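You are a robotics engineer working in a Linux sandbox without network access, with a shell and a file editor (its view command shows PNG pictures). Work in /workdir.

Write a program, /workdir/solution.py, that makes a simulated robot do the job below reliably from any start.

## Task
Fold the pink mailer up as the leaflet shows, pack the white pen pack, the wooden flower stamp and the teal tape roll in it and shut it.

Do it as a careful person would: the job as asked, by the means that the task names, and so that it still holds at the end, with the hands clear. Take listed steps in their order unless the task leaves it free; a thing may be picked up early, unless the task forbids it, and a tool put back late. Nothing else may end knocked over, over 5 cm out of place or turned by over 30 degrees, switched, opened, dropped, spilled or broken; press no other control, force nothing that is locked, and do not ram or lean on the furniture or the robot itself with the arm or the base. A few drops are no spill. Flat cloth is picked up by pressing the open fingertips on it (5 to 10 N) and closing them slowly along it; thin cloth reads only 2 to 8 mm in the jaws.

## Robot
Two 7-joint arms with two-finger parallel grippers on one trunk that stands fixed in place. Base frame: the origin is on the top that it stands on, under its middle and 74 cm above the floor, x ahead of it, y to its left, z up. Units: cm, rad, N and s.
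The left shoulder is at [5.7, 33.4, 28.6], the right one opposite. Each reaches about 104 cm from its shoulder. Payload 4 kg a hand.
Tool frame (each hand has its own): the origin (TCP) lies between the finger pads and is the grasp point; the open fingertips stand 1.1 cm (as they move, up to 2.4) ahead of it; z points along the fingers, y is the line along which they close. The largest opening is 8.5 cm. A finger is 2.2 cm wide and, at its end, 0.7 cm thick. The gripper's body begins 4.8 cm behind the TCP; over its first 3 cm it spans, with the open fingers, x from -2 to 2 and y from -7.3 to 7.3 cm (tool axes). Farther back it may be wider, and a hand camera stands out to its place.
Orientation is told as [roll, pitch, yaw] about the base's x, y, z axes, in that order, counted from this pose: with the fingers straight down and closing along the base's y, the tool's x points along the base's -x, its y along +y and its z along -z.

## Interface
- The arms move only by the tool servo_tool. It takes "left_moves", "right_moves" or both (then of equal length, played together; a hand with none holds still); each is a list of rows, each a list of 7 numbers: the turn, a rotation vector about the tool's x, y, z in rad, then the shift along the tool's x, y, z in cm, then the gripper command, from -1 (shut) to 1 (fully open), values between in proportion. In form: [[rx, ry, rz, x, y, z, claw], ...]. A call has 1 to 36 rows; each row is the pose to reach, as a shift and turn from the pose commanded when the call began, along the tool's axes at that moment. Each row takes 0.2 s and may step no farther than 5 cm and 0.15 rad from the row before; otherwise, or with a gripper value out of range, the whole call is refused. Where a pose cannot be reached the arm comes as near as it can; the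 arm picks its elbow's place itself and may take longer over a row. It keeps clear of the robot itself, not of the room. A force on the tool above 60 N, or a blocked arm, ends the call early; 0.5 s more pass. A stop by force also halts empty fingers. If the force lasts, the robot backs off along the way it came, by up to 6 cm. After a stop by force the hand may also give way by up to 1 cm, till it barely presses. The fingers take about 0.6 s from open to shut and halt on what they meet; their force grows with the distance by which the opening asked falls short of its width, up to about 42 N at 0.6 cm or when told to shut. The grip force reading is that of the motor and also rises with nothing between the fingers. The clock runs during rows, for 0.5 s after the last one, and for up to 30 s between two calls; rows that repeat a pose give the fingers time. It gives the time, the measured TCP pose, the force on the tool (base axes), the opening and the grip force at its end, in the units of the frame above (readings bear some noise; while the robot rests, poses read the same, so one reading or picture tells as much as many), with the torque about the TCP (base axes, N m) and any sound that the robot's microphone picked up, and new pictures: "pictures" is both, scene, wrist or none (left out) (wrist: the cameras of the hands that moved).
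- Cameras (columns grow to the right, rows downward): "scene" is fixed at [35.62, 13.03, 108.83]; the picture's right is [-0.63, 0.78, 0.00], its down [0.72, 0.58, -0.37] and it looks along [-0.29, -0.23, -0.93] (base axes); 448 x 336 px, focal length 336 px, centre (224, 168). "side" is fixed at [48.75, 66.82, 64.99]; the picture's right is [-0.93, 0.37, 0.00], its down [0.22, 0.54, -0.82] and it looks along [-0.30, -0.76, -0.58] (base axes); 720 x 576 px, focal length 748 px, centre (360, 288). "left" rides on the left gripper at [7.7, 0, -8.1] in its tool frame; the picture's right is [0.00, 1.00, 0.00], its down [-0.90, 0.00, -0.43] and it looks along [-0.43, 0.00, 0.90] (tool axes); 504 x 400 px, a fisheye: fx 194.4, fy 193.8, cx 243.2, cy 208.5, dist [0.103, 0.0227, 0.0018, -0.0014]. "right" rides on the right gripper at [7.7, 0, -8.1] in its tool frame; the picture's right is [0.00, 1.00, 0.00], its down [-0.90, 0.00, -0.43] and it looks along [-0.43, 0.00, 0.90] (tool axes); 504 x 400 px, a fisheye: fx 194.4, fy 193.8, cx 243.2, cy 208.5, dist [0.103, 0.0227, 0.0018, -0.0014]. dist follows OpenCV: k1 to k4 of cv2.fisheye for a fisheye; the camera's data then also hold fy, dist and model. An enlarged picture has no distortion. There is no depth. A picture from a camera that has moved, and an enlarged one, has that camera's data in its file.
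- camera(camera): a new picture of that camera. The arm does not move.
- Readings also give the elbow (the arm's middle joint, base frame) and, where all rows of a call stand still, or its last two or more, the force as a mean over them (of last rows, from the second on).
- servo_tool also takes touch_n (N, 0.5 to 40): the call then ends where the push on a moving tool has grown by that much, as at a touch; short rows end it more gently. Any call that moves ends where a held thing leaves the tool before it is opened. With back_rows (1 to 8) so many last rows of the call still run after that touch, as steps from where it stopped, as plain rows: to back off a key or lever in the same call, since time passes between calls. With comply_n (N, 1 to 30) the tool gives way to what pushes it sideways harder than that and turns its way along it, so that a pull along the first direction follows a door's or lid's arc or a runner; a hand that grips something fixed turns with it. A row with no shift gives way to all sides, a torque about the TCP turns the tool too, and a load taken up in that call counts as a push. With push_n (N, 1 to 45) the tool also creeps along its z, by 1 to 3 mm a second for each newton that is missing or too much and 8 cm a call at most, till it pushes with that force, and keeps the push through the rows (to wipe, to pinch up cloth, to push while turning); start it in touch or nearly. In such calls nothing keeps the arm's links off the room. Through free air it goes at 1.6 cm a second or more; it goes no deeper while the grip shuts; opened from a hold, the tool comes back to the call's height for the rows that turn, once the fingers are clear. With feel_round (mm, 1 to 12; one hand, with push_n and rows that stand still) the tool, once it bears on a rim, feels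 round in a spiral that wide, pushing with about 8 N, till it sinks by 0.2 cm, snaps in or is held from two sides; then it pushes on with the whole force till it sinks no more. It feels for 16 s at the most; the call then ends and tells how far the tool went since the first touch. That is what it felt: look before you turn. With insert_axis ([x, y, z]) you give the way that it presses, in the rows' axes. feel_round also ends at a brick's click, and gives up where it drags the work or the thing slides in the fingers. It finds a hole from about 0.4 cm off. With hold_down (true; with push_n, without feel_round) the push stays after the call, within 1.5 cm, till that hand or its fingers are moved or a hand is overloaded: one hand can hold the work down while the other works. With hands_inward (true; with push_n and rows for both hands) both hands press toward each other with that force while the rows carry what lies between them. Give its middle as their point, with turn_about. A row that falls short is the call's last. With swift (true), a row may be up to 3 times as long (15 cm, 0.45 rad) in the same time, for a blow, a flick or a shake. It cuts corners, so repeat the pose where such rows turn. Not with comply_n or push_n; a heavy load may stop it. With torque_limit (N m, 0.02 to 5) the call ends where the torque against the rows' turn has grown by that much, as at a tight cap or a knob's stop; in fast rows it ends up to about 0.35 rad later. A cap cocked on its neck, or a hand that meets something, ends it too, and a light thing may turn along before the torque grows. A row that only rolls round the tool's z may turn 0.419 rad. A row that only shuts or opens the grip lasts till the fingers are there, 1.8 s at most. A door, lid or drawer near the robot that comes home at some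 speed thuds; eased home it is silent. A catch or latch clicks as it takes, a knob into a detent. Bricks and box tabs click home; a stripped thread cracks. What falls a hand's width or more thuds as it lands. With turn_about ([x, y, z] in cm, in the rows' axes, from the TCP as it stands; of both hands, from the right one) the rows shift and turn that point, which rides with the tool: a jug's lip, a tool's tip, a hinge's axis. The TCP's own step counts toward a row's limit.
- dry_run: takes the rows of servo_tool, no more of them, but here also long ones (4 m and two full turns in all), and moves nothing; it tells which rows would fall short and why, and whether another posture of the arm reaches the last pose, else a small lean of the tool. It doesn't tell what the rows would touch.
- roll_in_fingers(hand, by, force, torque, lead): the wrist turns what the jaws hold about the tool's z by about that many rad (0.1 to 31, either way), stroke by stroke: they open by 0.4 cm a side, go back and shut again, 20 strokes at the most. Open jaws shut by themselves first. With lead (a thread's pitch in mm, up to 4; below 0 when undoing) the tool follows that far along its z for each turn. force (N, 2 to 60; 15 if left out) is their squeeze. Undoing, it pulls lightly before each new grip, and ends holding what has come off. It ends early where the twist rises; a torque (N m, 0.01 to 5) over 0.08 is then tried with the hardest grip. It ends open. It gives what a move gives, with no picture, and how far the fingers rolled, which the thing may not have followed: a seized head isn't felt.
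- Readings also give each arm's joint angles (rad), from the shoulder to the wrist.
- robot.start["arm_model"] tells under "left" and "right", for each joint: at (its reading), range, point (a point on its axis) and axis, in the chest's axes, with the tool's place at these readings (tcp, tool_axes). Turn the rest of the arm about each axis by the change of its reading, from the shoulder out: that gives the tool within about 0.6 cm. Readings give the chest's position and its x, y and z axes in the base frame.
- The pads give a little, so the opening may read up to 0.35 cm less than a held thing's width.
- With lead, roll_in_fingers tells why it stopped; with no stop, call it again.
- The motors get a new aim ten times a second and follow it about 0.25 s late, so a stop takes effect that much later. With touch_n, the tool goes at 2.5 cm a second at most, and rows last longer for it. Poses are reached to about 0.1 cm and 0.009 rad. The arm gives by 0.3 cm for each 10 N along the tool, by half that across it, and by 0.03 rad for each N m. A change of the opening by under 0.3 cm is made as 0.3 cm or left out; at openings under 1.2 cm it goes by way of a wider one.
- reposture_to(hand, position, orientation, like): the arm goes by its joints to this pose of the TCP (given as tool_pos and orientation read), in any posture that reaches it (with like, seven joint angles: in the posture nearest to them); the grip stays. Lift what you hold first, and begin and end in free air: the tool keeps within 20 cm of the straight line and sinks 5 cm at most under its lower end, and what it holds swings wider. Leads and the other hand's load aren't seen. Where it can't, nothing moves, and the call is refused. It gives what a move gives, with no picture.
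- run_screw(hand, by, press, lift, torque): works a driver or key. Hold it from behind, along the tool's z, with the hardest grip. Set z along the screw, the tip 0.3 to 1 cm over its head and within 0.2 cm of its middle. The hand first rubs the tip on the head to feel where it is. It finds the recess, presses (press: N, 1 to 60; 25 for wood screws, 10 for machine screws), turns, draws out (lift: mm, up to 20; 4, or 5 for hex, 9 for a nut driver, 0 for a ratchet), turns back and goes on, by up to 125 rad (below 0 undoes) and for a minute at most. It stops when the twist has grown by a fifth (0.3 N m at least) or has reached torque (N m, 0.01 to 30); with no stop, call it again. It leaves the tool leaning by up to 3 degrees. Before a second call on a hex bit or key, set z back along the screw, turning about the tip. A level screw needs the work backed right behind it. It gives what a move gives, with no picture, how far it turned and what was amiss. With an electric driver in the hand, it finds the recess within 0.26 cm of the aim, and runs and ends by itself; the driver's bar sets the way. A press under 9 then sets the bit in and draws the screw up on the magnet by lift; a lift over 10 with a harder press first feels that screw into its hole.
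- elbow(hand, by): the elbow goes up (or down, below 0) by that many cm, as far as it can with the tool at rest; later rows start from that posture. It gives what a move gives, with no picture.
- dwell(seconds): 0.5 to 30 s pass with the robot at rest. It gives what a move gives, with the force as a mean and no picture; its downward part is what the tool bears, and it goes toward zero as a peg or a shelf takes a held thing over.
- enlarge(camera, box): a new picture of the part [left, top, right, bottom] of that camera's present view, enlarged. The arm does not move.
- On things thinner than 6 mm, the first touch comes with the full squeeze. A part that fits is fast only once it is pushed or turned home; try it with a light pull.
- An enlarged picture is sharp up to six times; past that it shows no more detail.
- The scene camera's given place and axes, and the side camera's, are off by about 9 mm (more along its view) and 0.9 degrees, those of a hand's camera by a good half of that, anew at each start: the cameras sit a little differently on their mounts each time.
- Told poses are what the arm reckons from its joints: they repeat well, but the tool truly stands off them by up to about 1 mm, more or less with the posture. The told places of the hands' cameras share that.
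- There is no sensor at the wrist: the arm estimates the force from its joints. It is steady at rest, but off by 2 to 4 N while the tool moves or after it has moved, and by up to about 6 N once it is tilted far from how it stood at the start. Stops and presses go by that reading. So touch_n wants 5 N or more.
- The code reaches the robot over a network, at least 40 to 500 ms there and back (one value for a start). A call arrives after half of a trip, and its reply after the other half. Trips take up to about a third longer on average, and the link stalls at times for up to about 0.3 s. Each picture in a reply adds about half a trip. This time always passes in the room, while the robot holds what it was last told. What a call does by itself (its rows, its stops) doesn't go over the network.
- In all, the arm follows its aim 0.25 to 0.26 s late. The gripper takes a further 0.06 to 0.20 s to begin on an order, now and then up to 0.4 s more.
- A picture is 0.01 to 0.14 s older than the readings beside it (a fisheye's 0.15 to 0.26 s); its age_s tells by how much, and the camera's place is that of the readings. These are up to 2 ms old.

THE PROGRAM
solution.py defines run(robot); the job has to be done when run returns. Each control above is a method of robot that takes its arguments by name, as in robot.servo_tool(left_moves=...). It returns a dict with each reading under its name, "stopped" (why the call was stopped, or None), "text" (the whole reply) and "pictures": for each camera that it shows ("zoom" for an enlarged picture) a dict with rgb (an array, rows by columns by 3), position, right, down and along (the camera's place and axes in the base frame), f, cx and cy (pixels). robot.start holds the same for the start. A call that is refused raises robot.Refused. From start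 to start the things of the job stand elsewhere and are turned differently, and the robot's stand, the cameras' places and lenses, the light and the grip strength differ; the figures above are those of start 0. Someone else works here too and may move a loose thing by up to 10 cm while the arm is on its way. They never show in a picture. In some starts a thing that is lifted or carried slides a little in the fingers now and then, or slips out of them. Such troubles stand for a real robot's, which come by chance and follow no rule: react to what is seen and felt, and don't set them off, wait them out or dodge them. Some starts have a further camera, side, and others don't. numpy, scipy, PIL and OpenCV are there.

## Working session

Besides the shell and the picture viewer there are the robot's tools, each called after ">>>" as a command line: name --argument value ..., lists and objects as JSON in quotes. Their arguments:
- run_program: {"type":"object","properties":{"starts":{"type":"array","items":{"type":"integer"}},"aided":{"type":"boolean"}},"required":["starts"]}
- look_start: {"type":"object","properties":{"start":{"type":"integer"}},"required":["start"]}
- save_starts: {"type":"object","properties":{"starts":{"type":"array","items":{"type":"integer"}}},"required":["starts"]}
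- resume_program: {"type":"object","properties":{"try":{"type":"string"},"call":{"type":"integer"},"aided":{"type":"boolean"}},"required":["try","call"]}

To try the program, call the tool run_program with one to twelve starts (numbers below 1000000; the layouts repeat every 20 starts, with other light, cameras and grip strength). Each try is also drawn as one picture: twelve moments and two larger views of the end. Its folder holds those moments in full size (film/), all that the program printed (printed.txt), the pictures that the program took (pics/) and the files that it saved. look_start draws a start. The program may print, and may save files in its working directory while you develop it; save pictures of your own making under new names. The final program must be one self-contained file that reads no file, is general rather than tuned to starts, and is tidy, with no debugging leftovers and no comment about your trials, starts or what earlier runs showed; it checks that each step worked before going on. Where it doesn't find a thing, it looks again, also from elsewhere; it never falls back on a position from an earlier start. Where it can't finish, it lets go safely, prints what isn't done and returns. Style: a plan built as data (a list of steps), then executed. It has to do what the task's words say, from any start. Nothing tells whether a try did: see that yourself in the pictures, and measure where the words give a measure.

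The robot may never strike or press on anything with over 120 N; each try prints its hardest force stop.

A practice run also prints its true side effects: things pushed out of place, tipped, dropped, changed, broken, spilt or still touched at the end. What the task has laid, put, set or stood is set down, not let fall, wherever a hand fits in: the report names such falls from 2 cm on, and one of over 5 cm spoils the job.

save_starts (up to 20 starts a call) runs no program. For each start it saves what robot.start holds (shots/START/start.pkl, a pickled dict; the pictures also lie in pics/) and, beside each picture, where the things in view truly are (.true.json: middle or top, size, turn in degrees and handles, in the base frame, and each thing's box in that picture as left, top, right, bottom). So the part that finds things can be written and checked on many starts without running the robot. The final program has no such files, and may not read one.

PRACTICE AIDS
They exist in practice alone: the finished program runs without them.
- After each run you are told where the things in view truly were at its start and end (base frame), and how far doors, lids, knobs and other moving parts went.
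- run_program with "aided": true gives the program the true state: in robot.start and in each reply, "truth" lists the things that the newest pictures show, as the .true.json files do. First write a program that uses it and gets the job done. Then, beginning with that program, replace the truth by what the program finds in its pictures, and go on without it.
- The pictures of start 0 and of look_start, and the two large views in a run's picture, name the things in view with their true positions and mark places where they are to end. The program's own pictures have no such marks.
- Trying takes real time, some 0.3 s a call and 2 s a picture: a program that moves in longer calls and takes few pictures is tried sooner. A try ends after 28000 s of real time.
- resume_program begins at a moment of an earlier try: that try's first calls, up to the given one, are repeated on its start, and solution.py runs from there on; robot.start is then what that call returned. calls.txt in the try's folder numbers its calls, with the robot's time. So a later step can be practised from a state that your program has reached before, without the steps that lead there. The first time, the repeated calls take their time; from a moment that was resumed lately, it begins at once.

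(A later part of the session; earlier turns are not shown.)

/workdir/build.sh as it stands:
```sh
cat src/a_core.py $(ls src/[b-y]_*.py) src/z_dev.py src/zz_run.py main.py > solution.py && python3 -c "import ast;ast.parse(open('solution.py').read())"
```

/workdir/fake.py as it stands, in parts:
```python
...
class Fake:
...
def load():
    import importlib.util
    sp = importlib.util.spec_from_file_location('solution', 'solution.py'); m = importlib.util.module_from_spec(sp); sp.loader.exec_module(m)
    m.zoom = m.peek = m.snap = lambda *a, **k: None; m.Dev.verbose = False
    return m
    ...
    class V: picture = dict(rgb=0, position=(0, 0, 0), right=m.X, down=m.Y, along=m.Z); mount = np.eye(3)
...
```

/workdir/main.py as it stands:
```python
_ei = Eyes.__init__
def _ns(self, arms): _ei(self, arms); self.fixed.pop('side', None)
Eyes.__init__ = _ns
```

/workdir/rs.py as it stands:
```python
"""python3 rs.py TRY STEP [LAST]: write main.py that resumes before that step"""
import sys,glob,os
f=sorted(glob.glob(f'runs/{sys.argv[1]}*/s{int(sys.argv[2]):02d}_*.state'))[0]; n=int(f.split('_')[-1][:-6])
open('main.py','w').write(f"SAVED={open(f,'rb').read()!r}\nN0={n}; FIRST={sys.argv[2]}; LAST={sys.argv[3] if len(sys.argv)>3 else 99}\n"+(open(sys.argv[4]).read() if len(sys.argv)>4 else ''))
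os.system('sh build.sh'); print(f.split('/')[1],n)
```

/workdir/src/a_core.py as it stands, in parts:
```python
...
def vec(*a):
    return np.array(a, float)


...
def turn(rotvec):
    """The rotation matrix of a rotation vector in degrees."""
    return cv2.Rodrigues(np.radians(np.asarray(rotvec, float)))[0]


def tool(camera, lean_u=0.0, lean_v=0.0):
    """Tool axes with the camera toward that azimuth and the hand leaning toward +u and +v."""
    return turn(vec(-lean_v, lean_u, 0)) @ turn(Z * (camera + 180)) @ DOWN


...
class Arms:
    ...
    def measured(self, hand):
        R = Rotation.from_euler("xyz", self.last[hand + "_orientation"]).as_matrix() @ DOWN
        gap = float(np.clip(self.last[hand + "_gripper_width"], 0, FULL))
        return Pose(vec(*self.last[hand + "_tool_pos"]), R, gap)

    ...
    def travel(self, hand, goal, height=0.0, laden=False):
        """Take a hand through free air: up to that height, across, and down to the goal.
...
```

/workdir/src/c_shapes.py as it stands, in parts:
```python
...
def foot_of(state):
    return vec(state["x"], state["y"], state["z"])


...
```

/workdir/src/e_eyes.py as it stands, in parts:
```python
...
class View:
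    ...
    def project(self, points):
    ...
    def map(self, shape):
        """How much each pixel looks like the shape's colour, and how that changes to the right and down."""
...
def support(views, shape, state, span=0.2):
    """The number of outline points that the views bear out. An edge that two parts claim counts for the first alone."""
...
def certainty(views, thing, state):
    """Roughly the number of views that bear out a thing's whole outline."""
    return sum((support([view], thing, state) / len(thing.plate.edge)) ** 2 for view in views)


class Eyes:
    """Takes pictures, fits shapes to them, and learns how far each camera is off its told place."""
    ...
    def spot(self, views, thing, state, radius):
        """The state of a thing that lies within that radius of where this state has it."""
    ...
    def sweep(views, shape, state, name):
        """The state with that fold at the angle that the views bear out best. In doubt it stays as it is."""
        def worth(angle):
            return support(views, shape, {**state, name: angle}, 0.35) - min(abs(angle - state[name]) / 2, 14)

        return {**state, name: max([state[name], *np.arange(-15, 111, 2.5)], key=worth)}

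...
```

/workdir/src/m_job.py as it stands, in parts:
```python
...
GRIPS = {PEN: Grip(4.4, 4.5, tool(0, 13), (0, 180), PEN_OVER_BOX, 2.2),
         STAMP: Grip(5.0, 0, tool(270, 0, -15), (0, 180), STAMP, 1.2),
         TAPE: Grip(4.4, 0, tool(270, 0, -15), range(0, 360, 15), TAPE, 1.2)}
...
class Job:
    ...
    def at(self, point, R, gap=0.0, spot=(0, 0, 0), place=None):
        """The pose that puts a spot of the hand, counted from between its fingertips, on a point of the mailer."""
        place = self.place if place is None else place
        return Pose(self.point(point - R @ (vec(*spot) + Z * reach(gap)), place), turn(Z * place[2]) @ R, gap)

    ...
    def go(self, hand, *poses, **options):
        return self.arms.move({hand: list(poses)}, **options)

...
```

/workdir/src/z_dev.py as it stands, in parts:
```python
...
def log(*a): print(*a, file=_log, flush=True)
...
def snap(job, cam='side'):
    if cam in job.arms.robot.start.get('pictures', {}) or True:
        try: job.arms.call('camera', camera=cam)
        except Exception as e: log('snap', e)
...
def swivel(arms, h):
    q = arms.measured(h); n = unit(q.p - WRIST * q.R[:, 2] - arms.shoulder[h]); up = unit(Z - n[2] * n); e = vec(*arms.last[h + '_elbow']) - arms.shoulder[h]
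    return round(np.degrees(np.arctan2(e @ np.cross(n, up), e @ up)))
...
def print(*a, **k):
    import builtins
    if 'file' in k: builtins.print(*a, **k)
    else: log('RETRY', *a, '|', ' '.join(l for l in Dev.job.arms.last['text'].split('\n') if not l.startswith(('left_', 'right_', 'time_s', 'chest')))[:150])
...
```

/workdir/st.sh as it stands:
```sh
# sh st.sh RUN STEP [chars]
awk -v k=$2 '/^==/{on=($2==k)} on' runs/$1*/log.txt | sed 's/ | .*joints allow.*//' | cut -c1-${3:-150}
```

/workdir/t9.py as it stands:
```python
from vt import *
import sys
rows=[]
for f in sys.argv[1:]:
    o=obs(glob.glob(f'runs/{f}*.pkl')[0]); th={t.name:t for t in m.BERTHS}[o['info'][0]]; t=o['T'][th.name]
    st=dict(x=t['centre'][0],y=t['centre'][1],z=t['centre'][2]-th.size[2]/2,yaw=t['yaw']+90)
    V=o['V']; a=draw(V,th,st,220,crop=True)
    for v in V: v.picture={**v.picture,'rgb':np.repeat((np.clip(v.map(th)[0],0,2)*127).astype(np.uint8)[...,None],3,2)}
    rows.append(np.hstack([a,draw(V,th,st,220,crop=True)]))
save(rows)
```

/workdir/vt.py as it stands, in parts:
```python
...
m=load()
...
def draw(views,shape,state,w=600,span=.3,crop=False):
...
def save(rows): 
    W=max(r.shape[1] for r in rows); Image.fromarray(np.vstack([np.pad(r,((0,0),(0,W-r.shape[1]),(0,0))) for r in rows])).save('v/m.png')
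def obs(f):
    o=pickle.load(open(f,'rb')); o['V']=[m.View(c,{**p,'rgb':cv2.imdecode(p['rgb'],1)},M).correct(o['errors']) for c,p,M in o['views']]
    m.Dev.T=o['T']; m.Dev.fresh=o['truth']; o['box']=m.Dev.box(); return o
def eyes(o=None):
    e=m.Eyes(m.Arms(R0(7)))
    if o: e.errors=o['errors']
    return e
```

```bash
cd /workdir && for d in runs/062* runs/064*; do echo "$d: $(sh st.sh ${d#runs/} 6 400 | grep -o ' bw=[0-9]*' | tail -1) $(sh st.sh ${d#runs/} 3 400 | grep see | tail -1 | grep -o 'bw=.*' | cut -c1-40) | $(sh st.sh ${d#runs/} 21 400 | grep see | tail -1 | grep -o ' l=.*') | $(sh st.sh ${d#runs/} 22 400 | grep '^#' | head -1 | cut -c1-100)"; done
```

```text
runs/062_start311:  bw=73 bw=86~0/86 |  | 
runs/062_start312:  bw=74 bw=86~0/85 |  | 
runs/062_start313:  bw=74 bw=86~0/86 |  l=94~0/91 tf=93~1/89 | 
runs/062_start314:  bw=73 bw=85~0/85 |  | 
runs/062_start315:  bw=72 bw=85~0/85 |  l=93~0/91 | 
runs/062_start316:  bw=76 bw=86~0/86 |  | 
runs/062_start317:  bw=76 bw=86~0/86 |  l=97~1/91 | 
runs/062_start318:  bw=73 bw=85~0/85 |  l=92~0/91 | 
runs/062_start319:  bw=72 bw=85~0/85 |  l=93~0/91 | 
runs/062_start320:  bw=74 bw=85~0/86 |  l=90~0/91 tf=94~0/89 | 
runs/064_start341:  bw=72 bw=86~0/86 |  | 
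runs/064_start342:  bw=75 bw=85~0/85 |  l=-2~0/-2 tf=49~1/49 | #391 529s L(1.9,-1.9,9.7|4.9) F(-2,7,5) d(-0.2,-0.1,-0|0) l=56 rwt=85 tf=116 bw-
runs/064_start343:  bw=72 bw=81~0/84 |  l=-0~0/-6 tf=45~0/48 | #402 595s L(1.9,-1.3,11.1|5.3) F(1,-1,2) d(0.2,-2.4,-11|0) liw=84 lwt=95 l=20 rwt=84 tf=138 fw- >> s
runs/064_start344:  bw=73 bw=86~0/86 |  | 
runs/064_start345:  bw=74 bw=85~0/85 |  l=2~0/-0 tf=47~0/48 | #412 553s L(1.9,-2.1,9.7|5.1) F(-0,3,3) d(-0.0,-0.1,-0|0) llw=89 l=55 rwt=84 tf=113 bw-
runs/064_start346:  bw=73 bw=85~0/86 |  l=2~0/-2 tf=45~1/48 | #398 553s L(1.9,-2.1,9.7|5.1) F(1,1,4) d(-0.0,-0.0,-0|0) llw=89 l=57 rlw=89 rwt=86 tf=112 bw-
runs/064_start347:  bw=73 bw=85~0/85 |  l=4~0/1 tf=46~1/48 | #392 533s L(1.8,-1.9,9.7|5.1) F(0,2,3) d(-0.1,-0.3,0|0) l=54 rlw=89 rwt=84 tf=117 bw-
runs/064_start348:  bw=73 bw=85~0/85 |  l=2~0/-1 tf=47~0/49 | #397 651s L(1.9,-1.8,9.8|5.2) F(1,3,1) d(-0.1,-0.3,-0|0) l=53 rwt=89 tf=117 bw-
runs/064_start349:  bw=71 bw=86~0/86 |  l=4~0/1 tf=46~1/48 | #442 578s L(1.9,-2.0,9.6|5.2) F(0,2,1) d(-0.1,0.0,0|0) llw=89 l=57 rlw=89 rwt=86 tf=110 bw-
runs/064_start352:  bw=76 bw=85~0/86 |  l=1~0/-0 tf=49~1/49 | #407 626s L(1.9,-1.9,9.7|5.2) F(-2,4,2) d(0.0,-0.1,-0|0) llw=89 l=56 rwt=86 tf=114 bw-
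```

```bash
cd /workdir && ls runs/064_start343* | head -80 | tr '\n' ' '; ls runs/064_start343/film; cat runs/064_start343/printed.txt | head; sh st.sh 064_start343 4 200;  sh st.sh 064_start343 5 200; sh st.sh 064_start342 7 200
```

```text
calls.txt film film.png log.txt o005_box.pkl o012_box.pkl o016_box.pkl o021_box.pkl o029_box.pkl o044_box.pkl o049_box.pkl o059_box.pkl o067_box.pkl o072_box.pkl o085_box.pkl o091_box.pkl o098_box.pkl o105_box.pkl o112_box.pkl o120_box.pkl o129_box.pkl o136_box.pkl o153_box.pkl o161_box.pkl o168_box.pkl o175_box.pkl o182_box.pkl o189_box.pkl o207_box.pkl o214_box.pkl o218_look.pkl o227_item.pkl o230_item.pkl o239_box.pkl o245_box.pkl o253_box.pkl o255_item.pkl o260_box.pkl o267_box.pkl o269_item.pkl o273_look.pkl o280_item.pkl o283_item.pkl o292_box.pkl o298_box.pkl o306_box.pkl o308_item.pkl o313_look.pkl o319_item.pkl o322_item.pkl o331_box.pkl o337_box.pkl o345_box.pkl o347_item.pkl o353_box.pkl o360_box.pkl o367_box.pkl o377_box.pkl o382_box.pkl o389_box.pkl o400_box.pkl o416_box.pkl o423_box.pkl o428_box.pkl o433_box.pkl o446_box.pkl pics printed.txt s00_0.state s01_12.state s02_29.state s03_61.state s04_85.state s05_98.state s06_105.state s07_112.state s08_129.state s09_153.state s10_168.state s11_175.state 00_0s.png
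01_36s.png
02_68s.png
03_100s.png
04_126s.png
05_162s.png
06_222s.png
07_278s.png
08_346s.png
09_425s.png
10_556s.png
11_662s.png
== 4 hold the front wall up for the first end #85 162s
#87 170s rep right 0.01 
  see#91 n=549 0.9s err(0.12,0.01,-0.1)
#92 175s R(-6.2,-8.4,2.1|3.2) F(0,-2,-2) d(-0.1,0.1,0|0) 
#93 176s R(-6.3,-8.4,2.1|0.3) F(0,-1,-1) d(-0.1,-0.0,-0|0) bw=82 fw=32
#94 179s R(-4.1,-12.7,2.2|0.3) F(-0,0,-1) d(0.6,-3.5,9|0) bw=78
#95 182s R(-6.2,-5.1,4.0|0.3) F(1,-1,2) d(-0.1,0.1,-0|0) bw=77 fw=90
  see#98 n=319 1.3s err(-0.36,0.22,-1.1) POSE! fw=91~0/90
== 5 fold in the first front ear #98 182s
#100 190s L(5.9,-2.6,1.1|0.0) F(2,1,1) d(-0.1,-0.5,1|0) rbe=-13 rfe=154 l-
#101 195s L(5.9,-2.6,1.1|0.0) F(1,1,1) R(-6.1,-5.8,4.0|0.3) F(-0,-2,2) d(-0.1,-0.4,1|0) 
#102 198s L(17.0,-0.0,3.0|0.0) F(1,-1,0) d(-0.1,-0.4,1|0) rfe=90
  see#105 n=311 1.3s err(-0.32,0.09,-0.6) POSE! rfe=92~2/90
== 7 right the back wall for the first end #113 209s
#115 215s L(8.0,12.0,14.0|0.0) F(-1,1,1) d(0.0,-0.1,-0|1) rfe-
#116 219s L(7.5,9.0,14.0|0.0) F(-2,1,2) d(0.0,-0.1,-0|1) bw=86 l=2
#117 221s L(13.0,-0.0,18.5|0.0) F(-3,3,1) d(0.0,-0.1,-0|1) rfe=91 rbe-
  see#120 n=353 0.8s err(0.01,0.05,-0.2) bw=88~0/86
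```

View /workdir/runs/064_start343/film/06_222s.png

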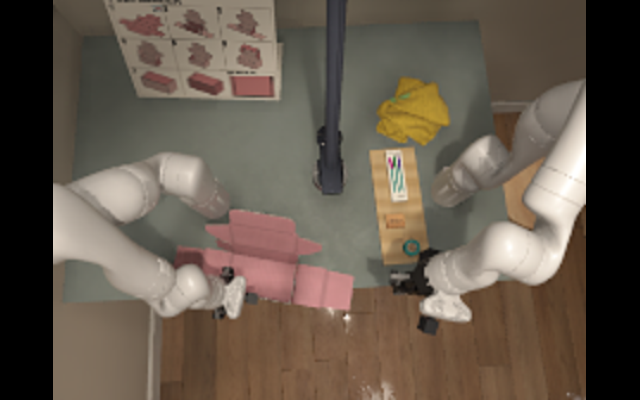

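```bash
cd /workdir && cat vt.py | head -60; cat k1.py | head -80
```

```text
"""helpers for offline vision tests"""
import pickle,json,glob,time,numpy as np,cv2
from PIL import Image
from fake import load
m=load()
def truth(n):
    T={}
    for f in glob.glob(f'shots/{n}/pics/*.true.json'):
        t=json.load(open(f)); t=t['things'] if isinstance(t,dict) else t
        T.update({x['name']:x for x in t})
    return T
class R0:
    def __init__(s,n): s.start=pickle.load(open(f'shots/{n}/start.pkl','rb'))
def start(n):
    a=m.Arms(R0(n)); e=m.Eyes(a); P=a.robot.start['pictures']
    return e,[m.View(k,P[k],a.measured(k).R if k in m.HANDS else np.eye(3)) for k in m.CAMERAS]
def draw(views,shape,state,w=600,span=.3,crop=False):
    out=[]
    for v in views:
        im=v.picture['rgb']; k=3; im=cv2.resize(im,None,fx=k,fy=k,interpolation=cv2.INTER_CUBIC); parts=shape.parts(state)
        o,l,_=m.rim(parts,v.eye); Q=v.project(m.placed(parts,o,l))*k
        for q in Q: cv2.circle(im,tuple(np.clip(q,-9,9999).astype(int)),2,(0,0,255),-1)
        for q in v.match(shape,parts,span)[2]: cv2.circle(im,tuple((q*k).astype(int)),2,(0,255,0),-1)
        if crop:
            Q=np.clip(Q,0,im.shape[1::-1]); c=(Q.min(0)+Q.max(0))/2; h=max(np.ptp(Q,axis=0).max()*.75,40); im=cv2.getRectSubPix(im,(int(2*h),int(1.6*h)),tuple(map(float,c)))
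        out.append(cv2.resize(im,(w,int(w*.8)),interpolation=cv2.INTER_AREA))
    return np.hstack(out)
def save(rows): 
    W=max(r.shape[1] for r in rows); Image.fromarray(np.vstack([np.pad(r,((0,0),(0,W-r.shape[1]),(0,0))) for r in rows])).save('v/m.png')
def obs(f):
    o=pickle.load(open(f,'rb')); o['V']=[m.View(c,{**p,'rgb':cv2.imdecode(p['rgb'],1)},M).correct(o['errors']) for c,p,M in o['views']]
    m.Dev.T=o['T']; m.Dev.fresh=o['truth']; o['box']=m.Dev.box(); return o
def eyes(o=None):
    e=m.Eyes(m.Arms(R0(7)))
    if o: e.errors=o['errors']
    return e
from fake import *
from collections import defaultdict
m=load()
def f(j):
    j.arms.robot.picking=True
    for what,a,*args in m.PLAN[:int(sys.argv[1])]: a(j,*args)
D=defaultdict(dict); T=[]; G=[]
for n in sys.argv[2:]:
    r=trial(m,int(n),f,quiet=True); T.append(round(r.t)); G.append(r.job.tried)
    for (w,k),(v,t) in r.notes.items():
        if 'reposture' not in k and (v<.5 or 'wall' in k or 'joint' in k): key=(w.split(':')[0],k); D[key][n]=min(round(float(v),1),D[key].get(n,99))
print(T)
for k,d in D.items(): print(k, d if len(d)<7 else f'{len(d)} starts min {min(d.values())} at {min(d,key=d.get)}')
print([''.join(g.hand[0] for g in x) for x in G])
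```

```bash
cd /workdir && cat > v/x1.py <<'E'
def main(j):
    s=1; hand='left'; R = tool(270, 30 * s, 16)
    def st(): log('   elbow', j.arms.last['left_elbow'], np.degrees(j.arms.last['left_joint angles']).round(0), 'sw', swivel(j.arms,'left'), 'wrist', j.arms.measured('left').p-31*j.arms.measured('left').R[:,2], 'tcp', j.arms.measured('left').p, j.arms.last['chest position'])
    st()
    j.arms.travel(hand, j.at((17 * s, 0, 14), R)); st()
    for p in ((13 * s, 1, 18.5), (13,6,18.5), (13 * s, 12, 18.5), (11,12,16.7), (10,12,15.8), (9,12,14.9), (8 * s, 12, 14)):
        try: j.go(hand, j.at(p, R), step=1)
        except Failed as e: log(e)
        st()
    snap(j,'scene'); snap(j,'side')
E
python3 rs.py 064_start343 7 7 v/x1.py
```

```text
064_start343 112
```

>>> resume_program --try "064_start343" --call 112 --aided true

```text
start 343: the program ran to its end; ended at 225 s after 12 calls; force stops 0; side effects: mailer front is still touched; mailer right dust is still touched; picture: runs/065_start343/film.png
truly, at the start (base frame, cm): pink mailer middle [14.6, -15.4, 0.2], turned 54.0 degrees; white pen pack middle [1.2, 18.6, 1.8], turned 92.0 degrees; pink mailer inside top [14.2, -15.1, 0.3], turned 54.0 degrees; wooden flower stamp middle [14.1, 17.2, 1.8], turned -178.0 degrees; teal tape roll middle [21.6, 21.0, 1.7], turned 92.0 degrees; pink mailer right front ear middle [28.2, -11.3, 0.2], turned to -0.0 degrees (shut 90.0, open 0.0); pink mailer front wall middle [21.7, -20.5, 0.2], turned to -0.0 degrees (shut 90.0, open 0.0); pink mailer right wall top middle [24.5, -1.6, 0.2], turned to 0.0 degrees (shut 90.0, open 0.0); pink mailer right outer wall middle [22.2, -4.8, 0.2], turned to -0.0 degrees (shut 90.0, open 0.0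); pink mailer right inner wall middle [26.8, 1.6, 0.2], turned to 0.0 degrees (shut 90.0, open 0.0); pink mailer left front ear middle [15.0, -29.6, 0.2], turned to -0.0 degrees (shut 90.0, open 0.0); pink mailer right back ear middle [14.1, -1.2, 0.2], turned to 0.0 degrees (shut 90.0, open 0.0)
truly, at the end (base frame, cm): pink mailer middle [27.6, -20.1, 0.2], turned 79.0 degrees; white pen pack middle [1.2, 18.6, 1.8], turned 92.0 degrees; pink mailer inside top [27.2, -20.0, 0.3], turned 79.0 degrees; wooden flower stamp middle [14.1, 17.2, 1.8], turned -178.0 degrees; teal tape roll middle [21.6, 21.0, 1.7], turned 92.0 degrees; pink mailer left front ear middle [30.3, -32.2, 3.7], turned to 0.0 degrees (shut 90.0, open 0.0); pink mailer right lid wing middle [21.0, -7.7, 11.2], turned to -4.5 degrees (shut 90.0, open 0.0); pink mailer front wall middle [32.6, -21.1, 3.9], turned to 90.6 degrees (shut 90.0, open 0.0); pink mailer left outer wall middle [25.0, -32.9, 0.2], turned to 0.2 degrees (shut 90.0, open 0.0); pink mailer tuck flap middle [14.2, -17.4, 18.1], turned to 0.4 degrees (shut 90.0, open 0.0); pink mailer lid middle [19.0, -18.4, 11.4], turned to -31.6 degrees (shut 90.0, open 0.0); pink mailer left back ear middle [19.5, -29.9, 3.6], turned to -13.1 degrees (shut 90.0, open 0.0); pink mailer back wall middle [22.2, -19.0, 3.8], turned to 85.6 degrees (shut 90.0, open 0.0); pink mailer left wall top middle [24.2, -36.8, 0.2], turned to -0.0 degrees (shut 90.0, open 0.0); pink mailer left lid wing middle [16.9, -29.1, 11.4], turned to 0.1 degrees (shut 90.0, open 0.0); pink mailer right front ear middle [32.1, -11.8, 3.7], turned to 89.6 degrees (shut 90.0, open 0.0)
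truly, parts that move: pink mailer right front ear turns from 90 (shut) to 0 (open) degrees: -0 at the start, -0 to 154.4 on the way, 89.6 at the end; pink mailer front wall turns from 90 (shut) to 0 (open) degrees: -0 at the start, -6.8 to 90.7 on the way, 90.6 at the end; pink mailer right wall top turns from 90 (shut) to 0 (open) degrees: 0 at the start, 0 to 0 on the way, -0 at the end; pink mailer right outer wall turns from 90 (shut) to 0 (open) degrees: -0 at the start, -0 to 0.5 on the way, 0 at the end; pink mailer right inner wall turns from 90 (shut) to 0 (open) degrees: 0 at the start, 0 to 0 on the way, -0 at the end; pink mailer left front ear turns from 90 (shut) to 0 (open) degrees: -0 at the start, -0 to -0 on the way, 0 at the end; pink mailer right back ear turns from 90 (shut) to 0 (open) degrees: 0 at the start, -29.7 to 156.9 on the way, 91.1 at the end; pink mailer left outer wall turns from 90 (shut) to 0 (open) degrees: -0 at the start, -0 to 0.3 on the way, 0.2 at the end
```

```bash
cd /workdir && cut -c1-200 runs/065*/log.txt; ls runs/065*/pics
```

```text
   elbow [42.8, 44.1, 45.77] [-16.  67. -54. 127.  -6.  -1.   6.] sw -50 wrist [36.91 20.99 25.33] tcp [31.49 -1.43  4.62] [0.0, -0.01, 28.58]
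   elbow [22.1, 32.39, 67.39] [  5.  23. -47. 133. -23.   0.  -8.] sw -19 wrist [26.2  14.9  41.72] tcp [30.75 -1.91 16.07] [0.0, -0.01, 28.58]
#116 217s L(13.0,1.0,18.5|0.0) F(1,-1,0) d(0.0,-0.3,1|0) bw=72 fw=90 lbe=-13 l=-6 rfe=90
   elbow [15.8, 30.49, 69.38] [ 18.  14. -37. 127. -24.  10. -16.] sw -11 wrist [24.4  11.24 46.19] tcp [28.89 -5.56 20.53] [0.0, -0.01, 28.58]
#117 218s L(13.0,6.0,18.5|0.0) F(1,-1,2) d(0.0,-0.3,1|0) l-
   elbow [12.3, 31.29, 70.21] [ 21.  10. -39. 133. -27.   7. -19.] sw -8 wrist [19.54 12.41 46.1 ] tcp [24.04 -4.46 20.48] [0.0, -0.01, 28.58]
#118 220s L(13.0,12.0,18.6|0.0) F(-1,-2,0) d(0.0,-0.3,1|0) 
   elbow [7.81, 32.61, 70.62] [ 33.   3. -36. 139. -26.   5. -30.] sw -3 wrist [13.72 13.82 46.2 ] tcp [18.22 -3.05 20.58] [0.0, -0.01, 28.58]
#119 222s L(11.0,12.0,16.6|0.0) F(-1,0,0) d(0.0,-0.3,1|0) l=-6
   elbow [9.52, 28.89, 70.3] [ 56.   8. -17. 139. -20.  -0. -39.] sw -4 wrist [13.27 11.77 44.28] tcp [17.74 -5.04 18.62] [0.0, -0.01, 28.58]
#120 223s L(9.9,12.0,15.8|0.0) F(0,-0,1) d(0.0,-0.3,1|0) 
   elbow [9.91, 27.1, 70.1] [ 61.  10. -13. 139. -21.  -3. -39.] sw -4 wrist [13.   10.77 43.45] tcp [17.47 -6.04 17.79] [0.0, -0.01, 28.58]
#121 224s L(9.1,12.1,15.0|0.0) F(2,-0,3) d(0.0,-0.3,1|0) rbe=91
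   elbow [10.32, 25.5, 69.8] [ 64.  12. -11. 138. -22.  -5. -38.] sw -4 wrist [12.75  9.97 42.59] tcp [17.2  -6.89 16.96] [0.0, -0.01, 28.58]
#122 225s L(8.5,12.1,14.3|0.0) F(12,3,12) d(-0.2,-0.4,1|0) bw=85 fw=91 l=-30 rlw=-4 rbe-
   elbow [10.4, 24.31, 69.5] [ 67.  14. -10. 138. -23.  -6. -38.] sw -4 wrist [12.42  9.33 41.97] tcp [17.03 -7.4  16.28] [0.0, -0.01, 28.58]
real 35.23637056350708
138_right.json
138_right.png
139_scene.json
139_scene.png
140_side.json
140_side.png
150_scene.json
150_scene.png
151_side.json
151_side.png
```

```bash
cd /workdir && for d in runs/062* runs/064*; do echo "${d#runs/}: $(sh st.sh ${d#runs/} 3 400 | grep ' R(.*' | grep 'L(' | cut -c11-140)"; done; sh st.sh 064_start343 2 170
```

```text
062_start311: (0.0,1.1,2.9|0.0) F(4,10,11) R(1.0,-3.4,1.0|8.5) F(-0,-3,24) d(-0.1,-0.0,-0|0) bw=148 lbe=-31 l=-22 rbe=-31
062_start312: (-0.1,1.1,2.8|0.0) F(5,13,15) R(1.0,-3.4,1.0|8.5) F(-3,-3,24) d(-0.1,-0.1,0|0) bw=147 lbe=-28 l=-21 rbe=-28
062_start313: (0.0,1.1,2.8|0.0) F(4,11,13) R(1.0,-3.4,1.0|8.5) F(4,0,25) d(0.1,0.1,0|0) bw=149 lbe=-34 l=-22 rbe=-34
062_start314: (0.0,1.1,2.8|0.0) F(4,12,14) R(1.0,-3.4,1.0|8.5) F(1,-4,26) d(-0.1,0.0,0|0) bw=148 lbe=-31 l=-22 rbe=-31
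062_start315: (-0.0,1.2,2.8|0.0) F(5,12,14) R(1.0,-3.5,1.0|8.5) F(-4,-4,24) d(-0.2,-0.1,0|0) bw=147 lbe=-28 l=-21 rbe=-28
062_start316: (-0.0,1.1,2.7|0.0) F(5,15,11) R(1.0,-3.5,1.0|8.5) F(-4,-1,26) d(-0.0,0.1,-0|0) bw=149 lbe=-36 l=-23 rbe=-36
062_start317: (-0.1,1.1,2.8|0.0) F(3,12,12) R(1.0,-3.4,1.0|8.5) F(-0,-4,25) d(0.1,0.1,0|0) bw=149 lbe=-34 l=-23 rbe=-34
062_start318: (-0.1,1.0,2.8|0.0) F(4,11,14) R(1.0,-3.4,1.0|8.5) F(-2,-3,24) d(-0.3,-0.0,0|0) bw=148 lbe=-31 l=-22 rbe=-31
062_start319: (-0.1,1.1,2.9|0.0) F(4,11,14) R(1.0,-3.5,1.0|8.5) F(1,-1,24) d(-0.2,-0.0,-0|0) bw=148 lbe=-29 l=-20 rbe=-29
062_start320: (-0.1,1.2,2.8|0.0) F(2,10,12) R(1.0,-3.4,1.0|8.5) F(0,-2,24) d(-0.1,0.1,-0|0) bw=149 lbe=-34 l=-23 rbe=-34
064_start341: (-0.0,1.1,2.8|0.0) F(2,10,12) R(1.1,-3.5,1.0|8.5) F(0,-2,26) d(0.0,0.1,-0|0) bw=149 lbe=-35 l=-23 rbe=-35
064_start342: (-0.0,1.0,2.9|0.0) F(3,12,14) R(1.0,-3.5,1.0|8.5) F(3,-1,24) d(0.0,-0.1,-0|0) bw=148 lbe=-29 l=-21 rbe=-29
064_start343: (-0.1,1.0,2.9|0.0) F(3,10,14) R(1.0,-3.5,1.0|8.5) F(-1,-3,25) d(-0.1,0.0,0|0) bw=148 lbe=-30 l=-21 rbe=-30
064_start344: (-0.0,1.0,2.8|0.0) F(2,13,11) R(1.0,-3.4,1.0|8.5) F(-2,-3,24) d(-0.0,-0.0,0|0) bw=148 lbe=-31 l=-22 rbe=-31
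064_start345: (-0.0,1.1,2.9|0.0) F(6,10,12) R(1.1,-3.4,1.0|8.5) F(-1,-0,24) d(-0.0,-0.1,-0|0) bw=148 lbe=-28 l=-21 rbe=-28
064_start346: (-0.1,1.0,2.9|0.0) F(2,11,12) R(1.0,-3.5,1.0|8.5) F(-1,-4,24) d(0.0,0.1,0|0) bw=149 lbe=-34 l=-22 rbe=-34
064_start347: (-0.1,1.1,2.8|0.0) F(5,11,12) R(1.0,-3.4,1.0|8.5) F(-2,-3,26) d(-0.0,-0.0,0|0) bw=148 lbe=-31 l=-21 rbe=-31
064_start348: (-0.0,1.0,2.9|0.0) F(2,9,11) R(1.0,-3.5,1.0|8.5) F(-1,-2,24) d(-0.1,-0.0,0|0) bw=148 lbe=-29 l=-20 rbe=-29
064_start349: (-0.0,1.1,2.7|0.0) F(6,11,11) R(1.0,-3.4,1.0|8.5) F(-2,-5,24) d(0.1,0.0,0|0) bw=149 lbe=-35 l=-23 rbe=-35
064_start352: (0.0,1.1,2.8|0.0) F(4,11,13) R(1.1,-3.4,1.0|8.5) F(3,-3,24) d(-0.0,0.0,-0|0) bw=148 lbe=-32 l=-22 rbe=-32
== 2 crease the back wall #29 47s
#31 57s rep right 0.01 
#33 61s R(3.5,-7.6,3.6|4.5) F(0,-4,-3) d(-0.0,0.0,-0|0) fw=38
#34 62s R(3.5,-7.6,3.7|0.3) F(1,-3,-0) d(-0.0,0.0,-0|0) fw=55
#35 63s L(-1.4,0.0,1.3|8.5) F(0,0,1) d(-0.2,0.2,-0|0) fw=54
#36 68s L(5.2,-15.9,1.4|8.5) F(-0,0,1) R(12.5,-21.2,3.6|0.3) F(-2,2,1) d(6.5,-15.2,21|0) 
#37 70s L(12.0,3.5,14.1|8.5) F(0,-0,1) d(-0.1,0.2,-0|0) 
#38 72s L(30.2,6.8,20.9|8.5) F(0,0,2) d(-0.1,0.2,-0|0) 
#39 82s rep left 0.04 
  see#44 n=547 0.2s err(0.13,0.02,0.0)
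#45 88s L(3.0,10.0,0.2|8.5) F(0,0,8) d(-0.1,0.1,-0|0) 
#46 89s L(3.0,10.0,0.2|8.5) F(4,2,20) d(-0.1,0.1,-0|0) 
  see#49 n=501 0.2s err(0.11,0.04,0.0)
#50 94s R(3.5,1.8,14.4|0.3) F(1,-5,-2) d(-0.1,4.2,-0|79) bw=78 fw=-7
#51 96s L(2.9,10.0,0.2|8.5) F(3,2,19) R(3.5,1.8,14.4|0.3) F(0,-5,-2) d(-0.1,4.2,-0|79) bw=79
#52 97s L(3.0,10.0,1.7|8.5) F(0,-1,1) d(-0.1,6.0,-0|60) bw=54 fw=11 l=3
#53 100s L(-2.1,28.0,22.1|0.0) F(2,-1,1) d(-0.1,6.0,-0|59) fw=12 l-
#54 103s R(3.5,-7.6,3.7|0.3) F(0,-0,2) d(-0.1,0.1,0|0) bw=34 fw=54
#55 106s R(0.8,-1.4,3.7|0.3) F(-0,-2,0) d(-1.9,6.7,-7|0) 
#56 108s R(3.5,-8.9,2.4|0.3) F(1,0,0) d(-0.1,-0.0,0|0) fw=31
  see#59 n=556 0.7s err(0.15,0.09,0.1) bw=34~0/34
#60 110s R(3.4,-8.9,2.4|3.2) F(-0,1,-1) d(-0.1,0.1,-0|0) fw=27
#61 111s R(3.4,-14.8,6.1|3.2) F(1,-1,-1) d(-0.1,0.1,-0|0) bw-
```

```bash
cd /workdir && cat > t14.py <<'E'
from vt import *
import sys
rows=[]
for f in sys.argv[1:]:
    o=obs(glob.glob(f'runs/{f}*.pkl')[0]); st=dict(o['state']); V=[v for v in o['V'] if v.index!=1]
    print(f, o['truth'].get('pink mailer lid',{}).get('now'))
    for v in V: print(v.index, [m.support([v],m.Mailer,{**st,'lid':a,'flap':90+(90-a)*.6},0.35) for a in range(40,96,5)])
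    rows.append(draw(V,m.Mailer,st,400,crop=True))
save(rows)
E
python3 t14.py 064_start343/o416 064_start343/o446
```

```text
064_start343/o416 61.1
0 [86, 88, 88, 87, 86, 85, 87, 91, 97, 84, 84, 83]
2 [116, 119, 117, 138, 124, 133, 126, 121, 118, 119, 135, 137]
3 [73, 79, 111, 119, 105, 105, 96, 93, 87, 93, 98, 98]
064_start343/o446 90.4
0 [83, 83, 83, 83, 83, 83, 85, 85, 85, 83, 83, 83]
2 [104, 104, 103, 121, 122, 103, 105, 109, 113, 123, 133, 135]
3 [81, 80, 84, 87, 77, 80, 78, 82, 86, 95, 106, 107]
```

View /workdir/v/m.png

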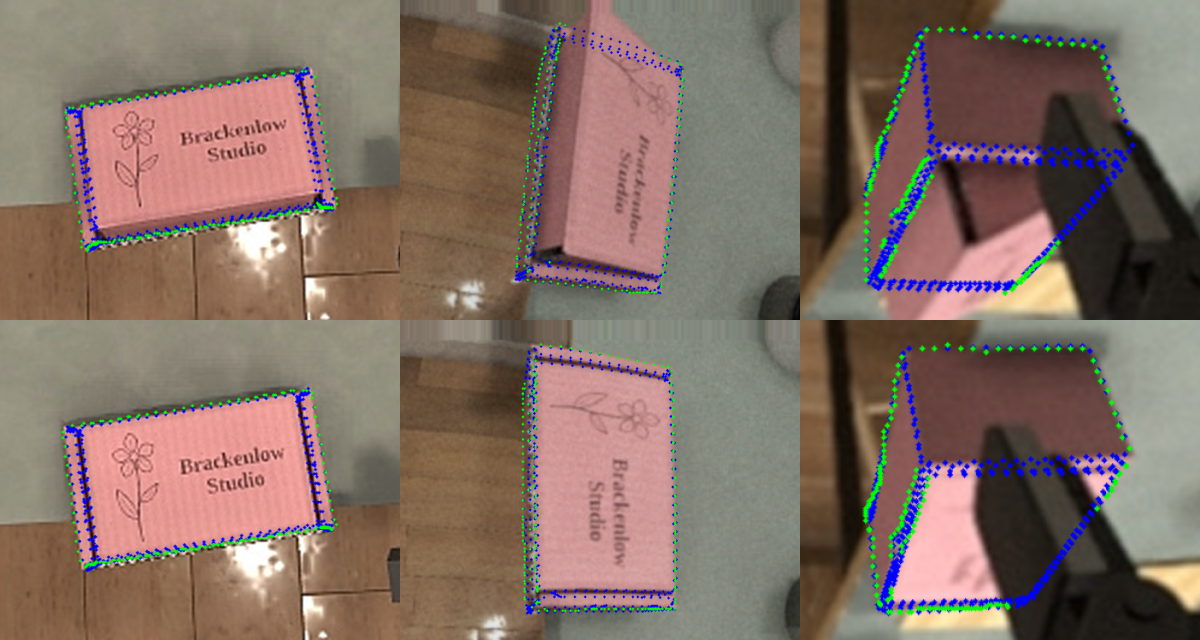

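```bash
cd /workdir && cat > t14.py <<'E'
from vt import *
import sys
for f in sorted(glob.glob('runs/06[0-4]*/o*_box.pkl')):
    o=pickle.load(open(f,'rb'))
    if o['step']!=22 or o['info'][1]!={'lid':90}: continue
    o=obs(f); st=dict(o['state']); V=[v for v in o['V'] if v.index!=1]
    print(f[5:-8], o['truth'].get('pink mailer lid',{}).get('now'), [m.support(V,m.Mailer,{**st,'lid':a,'flap':90},0.35) for a in range(45,96,5)], m.Eyes.sweep(V,m.Mailer,{**st,'lid':75,'flap':90},'lid')['lid'], m.Eyes.sweep(o['V'],m.Mailer,{**st,'lid':75,'flap':90},'lid')['lid'])
E
python3 t14.py; python3 t9.py 064_start341/o267 064_start344/o263 064_start343/o269 064_start343/o255; ls runs/064_start344/*item*
```

```text
063_start311/o469 90.7 [253, 251, 243, 219, 218, 221, 285, 330, 332, 357, 360] 92.5 92.5
064_start342/o402 90.5 [249, 242, 234, 233, 243, 246, 288, 319, 322, 342, 349] 95.0 95.0
064_start343/o416 61.1 [199, 208, 211, 214, 218, 206, 239, 263, 302, 317, 318] 90.0 90.0
064_start343/o446 90.4 [193, 186, 184, 184, 182, 183, 213, 253, 304, 322, 324] 92.5 92.5
064_start345/o423 90.3 [235, 234, 228, 226, 218, 221, 254, 272, 298, 325, 334] 95.0 95.0
064_start346/o409 90.4 [228, 217, 218, 216, 215, 216, 248, 263, 315, 319, 340] 97.5 97.5
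064_start347/o403 91.2 [235, 223, 217, 215, 208, 220, 264, 285, 335, 351, 367] 95.0 95.0
064_start348/o409 90.9 [226, 220, 215, 215, 194, 199, 235, 272, 287, 326, 335] 95.0 95.0
064_start349/o454 90.0 [240, 236, 229, 225, 217, 217, 259, 291, 327, 334, 357] 97.5 97.5
064_start352/o419 90.6 [236, 235, 225, 225, 242, 242, 286, 317, 319, 341, 347] 95.0 95.0
runs/064_start344/o221_item.pkl
runs/064_start344/o224_item.pkl
runs/064_start344/o249_item.pkl
runs/064_start344/o263_item.pkl
runs/064_start344/o284_item.pkl
runs/064_start344/o305_item.pkl
runs/064_start344/o326_item.pkl
```

```bash
cd /workdir && cat > t14.py <<'E'
from vt import *
import sys
from itertools import product
def sil(v,points):
    mask = np.zeros(v.picture["rgb"].shape[:2], np.uint8)
    return cv2.fillConvexPoly(mask, cv2.convexHull(v.project(points).astype(np.int32)), 1) > 0
for f in sorted(glob.glob('runs/06[0-4]*/o*_box.pkl')+glob.glob('runs/05[5-9]*/o*_box.pkl')):
    o=pickle.load(open(f,'rb'))
    if o['info'][1].get('lid')!=90: continue
    o=obs(f); st=dict(o['state']); V=o['V']
    def box(g): return m.vec(st['x'],st['y'],0)+(np.array(list(product(np.linspace(-1,1,5),(-1,0,1),(0,1))))*(m.vec(9.5,5.4,7.7)+g))@m.turn(-m.Z*st['yaw'])
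    print(f[5:-8], o['truth'].get('pink mailer lid',{}).get('now'), [round(float(((v.map(m.Mailer)[0]>.7)&sil(v,box(3.5))&~sil(v,box(.7))).sum()*(np.linalg.norm(box(0).mean(0)-v.eye)/v.picture['f'])**2),1) for v in V])
E
python3 t14.py
```

```text
059_start300/o478 81.8 [0.0, 0.0, 0.0, 0.0]
059_start310/o491 78.5 [0.0, 0.0, 0.0, 0.0]
062_start313/o458 91.0 [0.0, 0.0, 0.0, 0.0]
062_start315/o447 90.9 [0.0, 0.0, 0.0, 0.0]
062_start317/o532 90.6 [0.0, 0.0, 0.0, 0.0]
062_start318/o446 91.0 [0.0, 0.0, 0.0, 0.0]
062_start319/o576 90.7 [0.0, 0.0, 0.0, 0.0]
062_start320/o454 91.0 [0.0, 0.0, 0.0, 0.0]
063_start311/o469 90.7 [0.0, 0.0, 0.0, 0.0]
064_start342/o402 90.5 [0.0, 0.0, 0.0]
064_start343/o416 61.1 [0.0, 2.0, 7.2]
064_start343/o446 90.4 [0.0, 0.0, 0.0]
064_start345/o423 90.3 [0.0, 0.0, 0.0]
064_start346/o409 90.4 [0.0, 0.0, 0.0]
064_start347/o403 91.2 [0.0, 0.0, 0.0]
064_start348/o409 90.9 [0.0, 0.0, 0.0]
064_start349/o454 90.0 [0.0, 0.0, 0.0]
064_start352/o419 90.6 [0.0, 0.0, 0.0]
```

View /workdir/v/m.png

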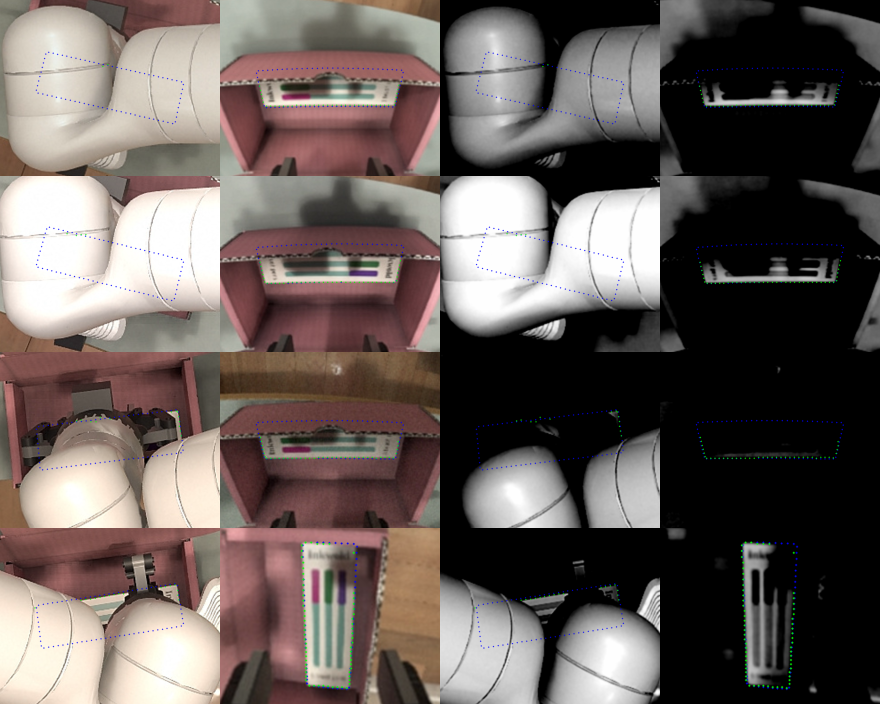

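```bash
cd /workdir && cat > t15.py <<'E'
from vt import *
import sys
from collections import defaultdict
R=defaultdict(list)
for f in sorted(glob.glob('runs/06[2-4]*/o*_item.pkl')):
    o=pickle.load(open(f,'rb')); st=o['info'][1]
    if abs(st['z']-.3)>1e-6: continue
    o=obs(f); e=eyes(o); th={t.name:t for t in m.BERTHS}[o['info'][0]]; V=[v for v in o['V'] if v.index!=1]; t=o['T'][th.name]
    d=m.turn(m.Z*o['state']['yaw'])@m.Y; true=(m.vec(*t['centre'])-m.foot_of(st))@d
    new=e.spot(V,th,st,12); c=m.certainty(V,th,new); err=np.hypot(*(m.foot_of(new)-t['centre'])[:2])
    H=m.GRIPS[th].held
    fit=e.fit(V[-1:],H,st,{'x':1,'y':1,'yaw':5},1.2)
    new2=e.spot(V[-1:],H,st,2); c2=m.certainty(V[-1:],H,new2); err2=np.hypot(*(m.foot_of(new2)-t['centre'])[:2])
    R[o['step']].append(f"{f[14:17]} c{c:.2f}/{err:.1f} f{fit.support/len(H.plate.edge):.2f}/{np.hypot(*(m.foot_of(fit.state)-t['centre'])[:2]):.1f} s{c2**.5:.2f}/{err2:.1f}")
for k,r in R.items():
    print(k)
    for i in range(0,len(r),4): print('   ',' | '.join(r[i:i+4]))
E
python3 t15.py
```

```text
Traceback (most recent call last):
  File "/workdir/t15.py", line 10, in <module>
    new=e.spot(V,th,st,12); c=m.certainty(V,th,new); err=np.hypot(*(m.foot_of(new)-t['centre'])[:2])
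  File "/workdir/solution.py", line 1406, in _dev_spot
    s = _spot(self, views, thing, state, radius, *a); Dev.record('item' if radius < 20 else 'look', thing.name, dict(state), *a)
                                                      ~~~~~~~~~~^^^^^^^^^^^^^^^^^^^^^^^^^^^^^^^^^^^^^^^^^^^^^^^^^^^^^^^^^^^^^^^^
  File "/workdir/solution.py", line 1371, in _record
    V = [(CAMERAS[v.index], {**v.picture, 'rgb': cv2.imencode('.jpg', np.asarray(v.picture['rgb']), [1, 95, 7, 0x111111])[1]}, v.mount) for v in Dev.views]
                                                                                                                                                 ^^^^^^^^^
AttributeError: type object 'Dev' has no attribute 'views'
```

```bash
cd /workdir && sed -i 's/^R=defaultdict(list)/R=defaultdict(list); m.Eyes.spot=m._spot/' t15.py && python3 t15.py
```

```text
15
    311 c1.02/0.2 f0.17/2.4 s0.18/1.7 | 313 c1.05/0.2 f0.90/0.2 s0.90/0.2 | 315 c1.35/0.1 f0.90/0.1 s0.87/0.1 | 316 c0.73/0.1 f0.91/0.2 s0.90/0.2
    317 c0.81/0.1 f0.88/0.3 s0.88/0.2 | 318 c0.88/0.1 f0.94/0.1 s0.94/0.1 | 319 c0.74/0.1 f0.90/0.1 s0.90/0.1 | 320 c0.77/0.0 f0.88/0.1 s0.87/0.1
    311 c0.92/0.1 f0.97/0.2 s0.96/0.2 | 341 c0.70/0.1 f0.95/0.2 s0.96/0.3 | 342 c1.41/0.1 f0.97/0.4 s0.97/0.4 | 343 c0.73/0.1 f0.90/0.3 s0.90/0.3
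    344 c0.85/0.1 f0.97/0.3 s0.97/0.4 | 345 c0.73/1.2 f0.95/0.4 s0.95/0.4 | 346 c0.83/0.2 f1.00/0.4 s0.99/0.4 | 347 c0.72/0.4 f0.97/0.4 s0.97/0.4
    348 c0.90/0.1 f0.92/0.2 s0.94/0.2 | 349 c0.80/0.1 f0.96/0.7 s0.97/0.6 | 352 c1.45/0.0 f0.97/0.4 s0.97/0.4
16
    313 c0.44/0.2 f0.64/0.1 s0.64/0.1 | 315 c0.91/0.2 f0.56/0.2 s0.61/1.4 | 317 c1.06/0.2 f0.67/0.4 s0.67/0.4 | 318 c0.20/0.1 f0.42/0.2 s0.42/0.3
    319 c0.48/0.2 f0.58/0.1 s0.61/1.2 | 320 c1.07/0.2 f0.42/0.2 s0.39/0.2 | 311 c0.31/0.0 f0.53/0.1 s0.53/0.1 | 341 c0.41/11.8 f0.51/0.1 s0.51/0.2
    341 c0.29/10.8 f0.51/0.1 s0.51/0.1 | 341 c0.45/12.3 f0.51/0.1 s0.51/0.2 | 341 c0.30/10.9 f0.51/0.1 s0.51/0.1 | 342 c0.56/0.0 f0.47/0.1 s0.47/0.1
    343 c0.30/0.1 f0.51/0.1 s0.50/0.1 | 344 c0.57/1.4 f0.54/0.0 s0.54/0.0 | 344 c0.50/1.8 f0.54/0.1 s0.54/0.1 | 344 c0.38/1.9 f0.54/0.0 s0.54/0.0
    344 c0.36/1.9 f0.54/0.1 s0.54/0.1 | 345 c0.24/9.1 f0.54/0.2 s0.54/0.1 | 345 c0.25/0.2 f0.53/0.2 s0.53/0.1 | 346 c0.30/0.4 f0.54/0.3 s0.54/0.3
    347 c0.36/0.1 f0.54/0.0 s0.54/0.1 | 348 c0.61/1.0 f0.54/0.1 s0.54/0.1 | 349 c0.33/12.5 f0.54/0.3 s0.54/0.3 | 349 c0.30/0.3 f0.54/0.3 s0.54/0.3
    352 c0.29/2.6 f0.50/0.1 s0.50/0.1 | 352 c0.62/0.1 f0.53/0.1 s0.53/0.1
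17
    313 c0.56/0.3 f0.42/0.3 s0.50/1.4 | 315 c1.00/0.2 f0.71/0.2 s0.71/0.2 | 317 c1.14/0.1 f0.71/0.5 s0.71/0.5 | 318 c0.94/0.1 f0.38/0.3 s0.58/0.8
    319 c0.49/0.2 f0.62/0.2 s0.62/0.2 | 320 c0.80/0.1 f0.54/0.1 s0.54/0.0 | 311 c0.41/0.2 f0.64/0.1 s0.64/0.2 | 342 c0.71/0.0 f0.61/0.2 s0.64/1.0
    343 c1.30/0.1 f0.67/0.3 s0.67/0.2 | 345 c1.14/0.0 f0.67/0.2 s0.67/0.1 | 346 c0.38/0.2 f0.67/0.3 s0.61/0.3 | 347 c0.82/0.1 f0.64/0.1 s0.64/0.1
    348 c1.34/0.1 f0.67/0.1 s0.67/0.1 | 349 c0.51/0.3 f0.64/0.4 s0.64/0.3 | 352 c0.60/0.1 f0.64/0.2 s0.61/0.1
18
    311 c0.38/0.1 f0.54/0.1 s0.58/0.1 | 342 c1.01/0.0 f0.75/0.0 s0.75/0.0 | 343 c1.42/0.2 f0.71/0.1 s0.71/0.1 | 345 c0.99/0.1 f0.54/0.1 s0.54/0.1
    346 c0.38/0.2 f0.46/1.3 s0.50/0.1 | 347 c1.26/0.1 f0.54/0.1 s0.54/0.1 | 348 c0.86/0.2 f0.58/0.1 s0.58/0.1 | 349 c0.34/0.3 f0.58/0.3 s0.58/0.3
    352 c0.51/0.0 f0.62/0.1 s0.62/0.1
```

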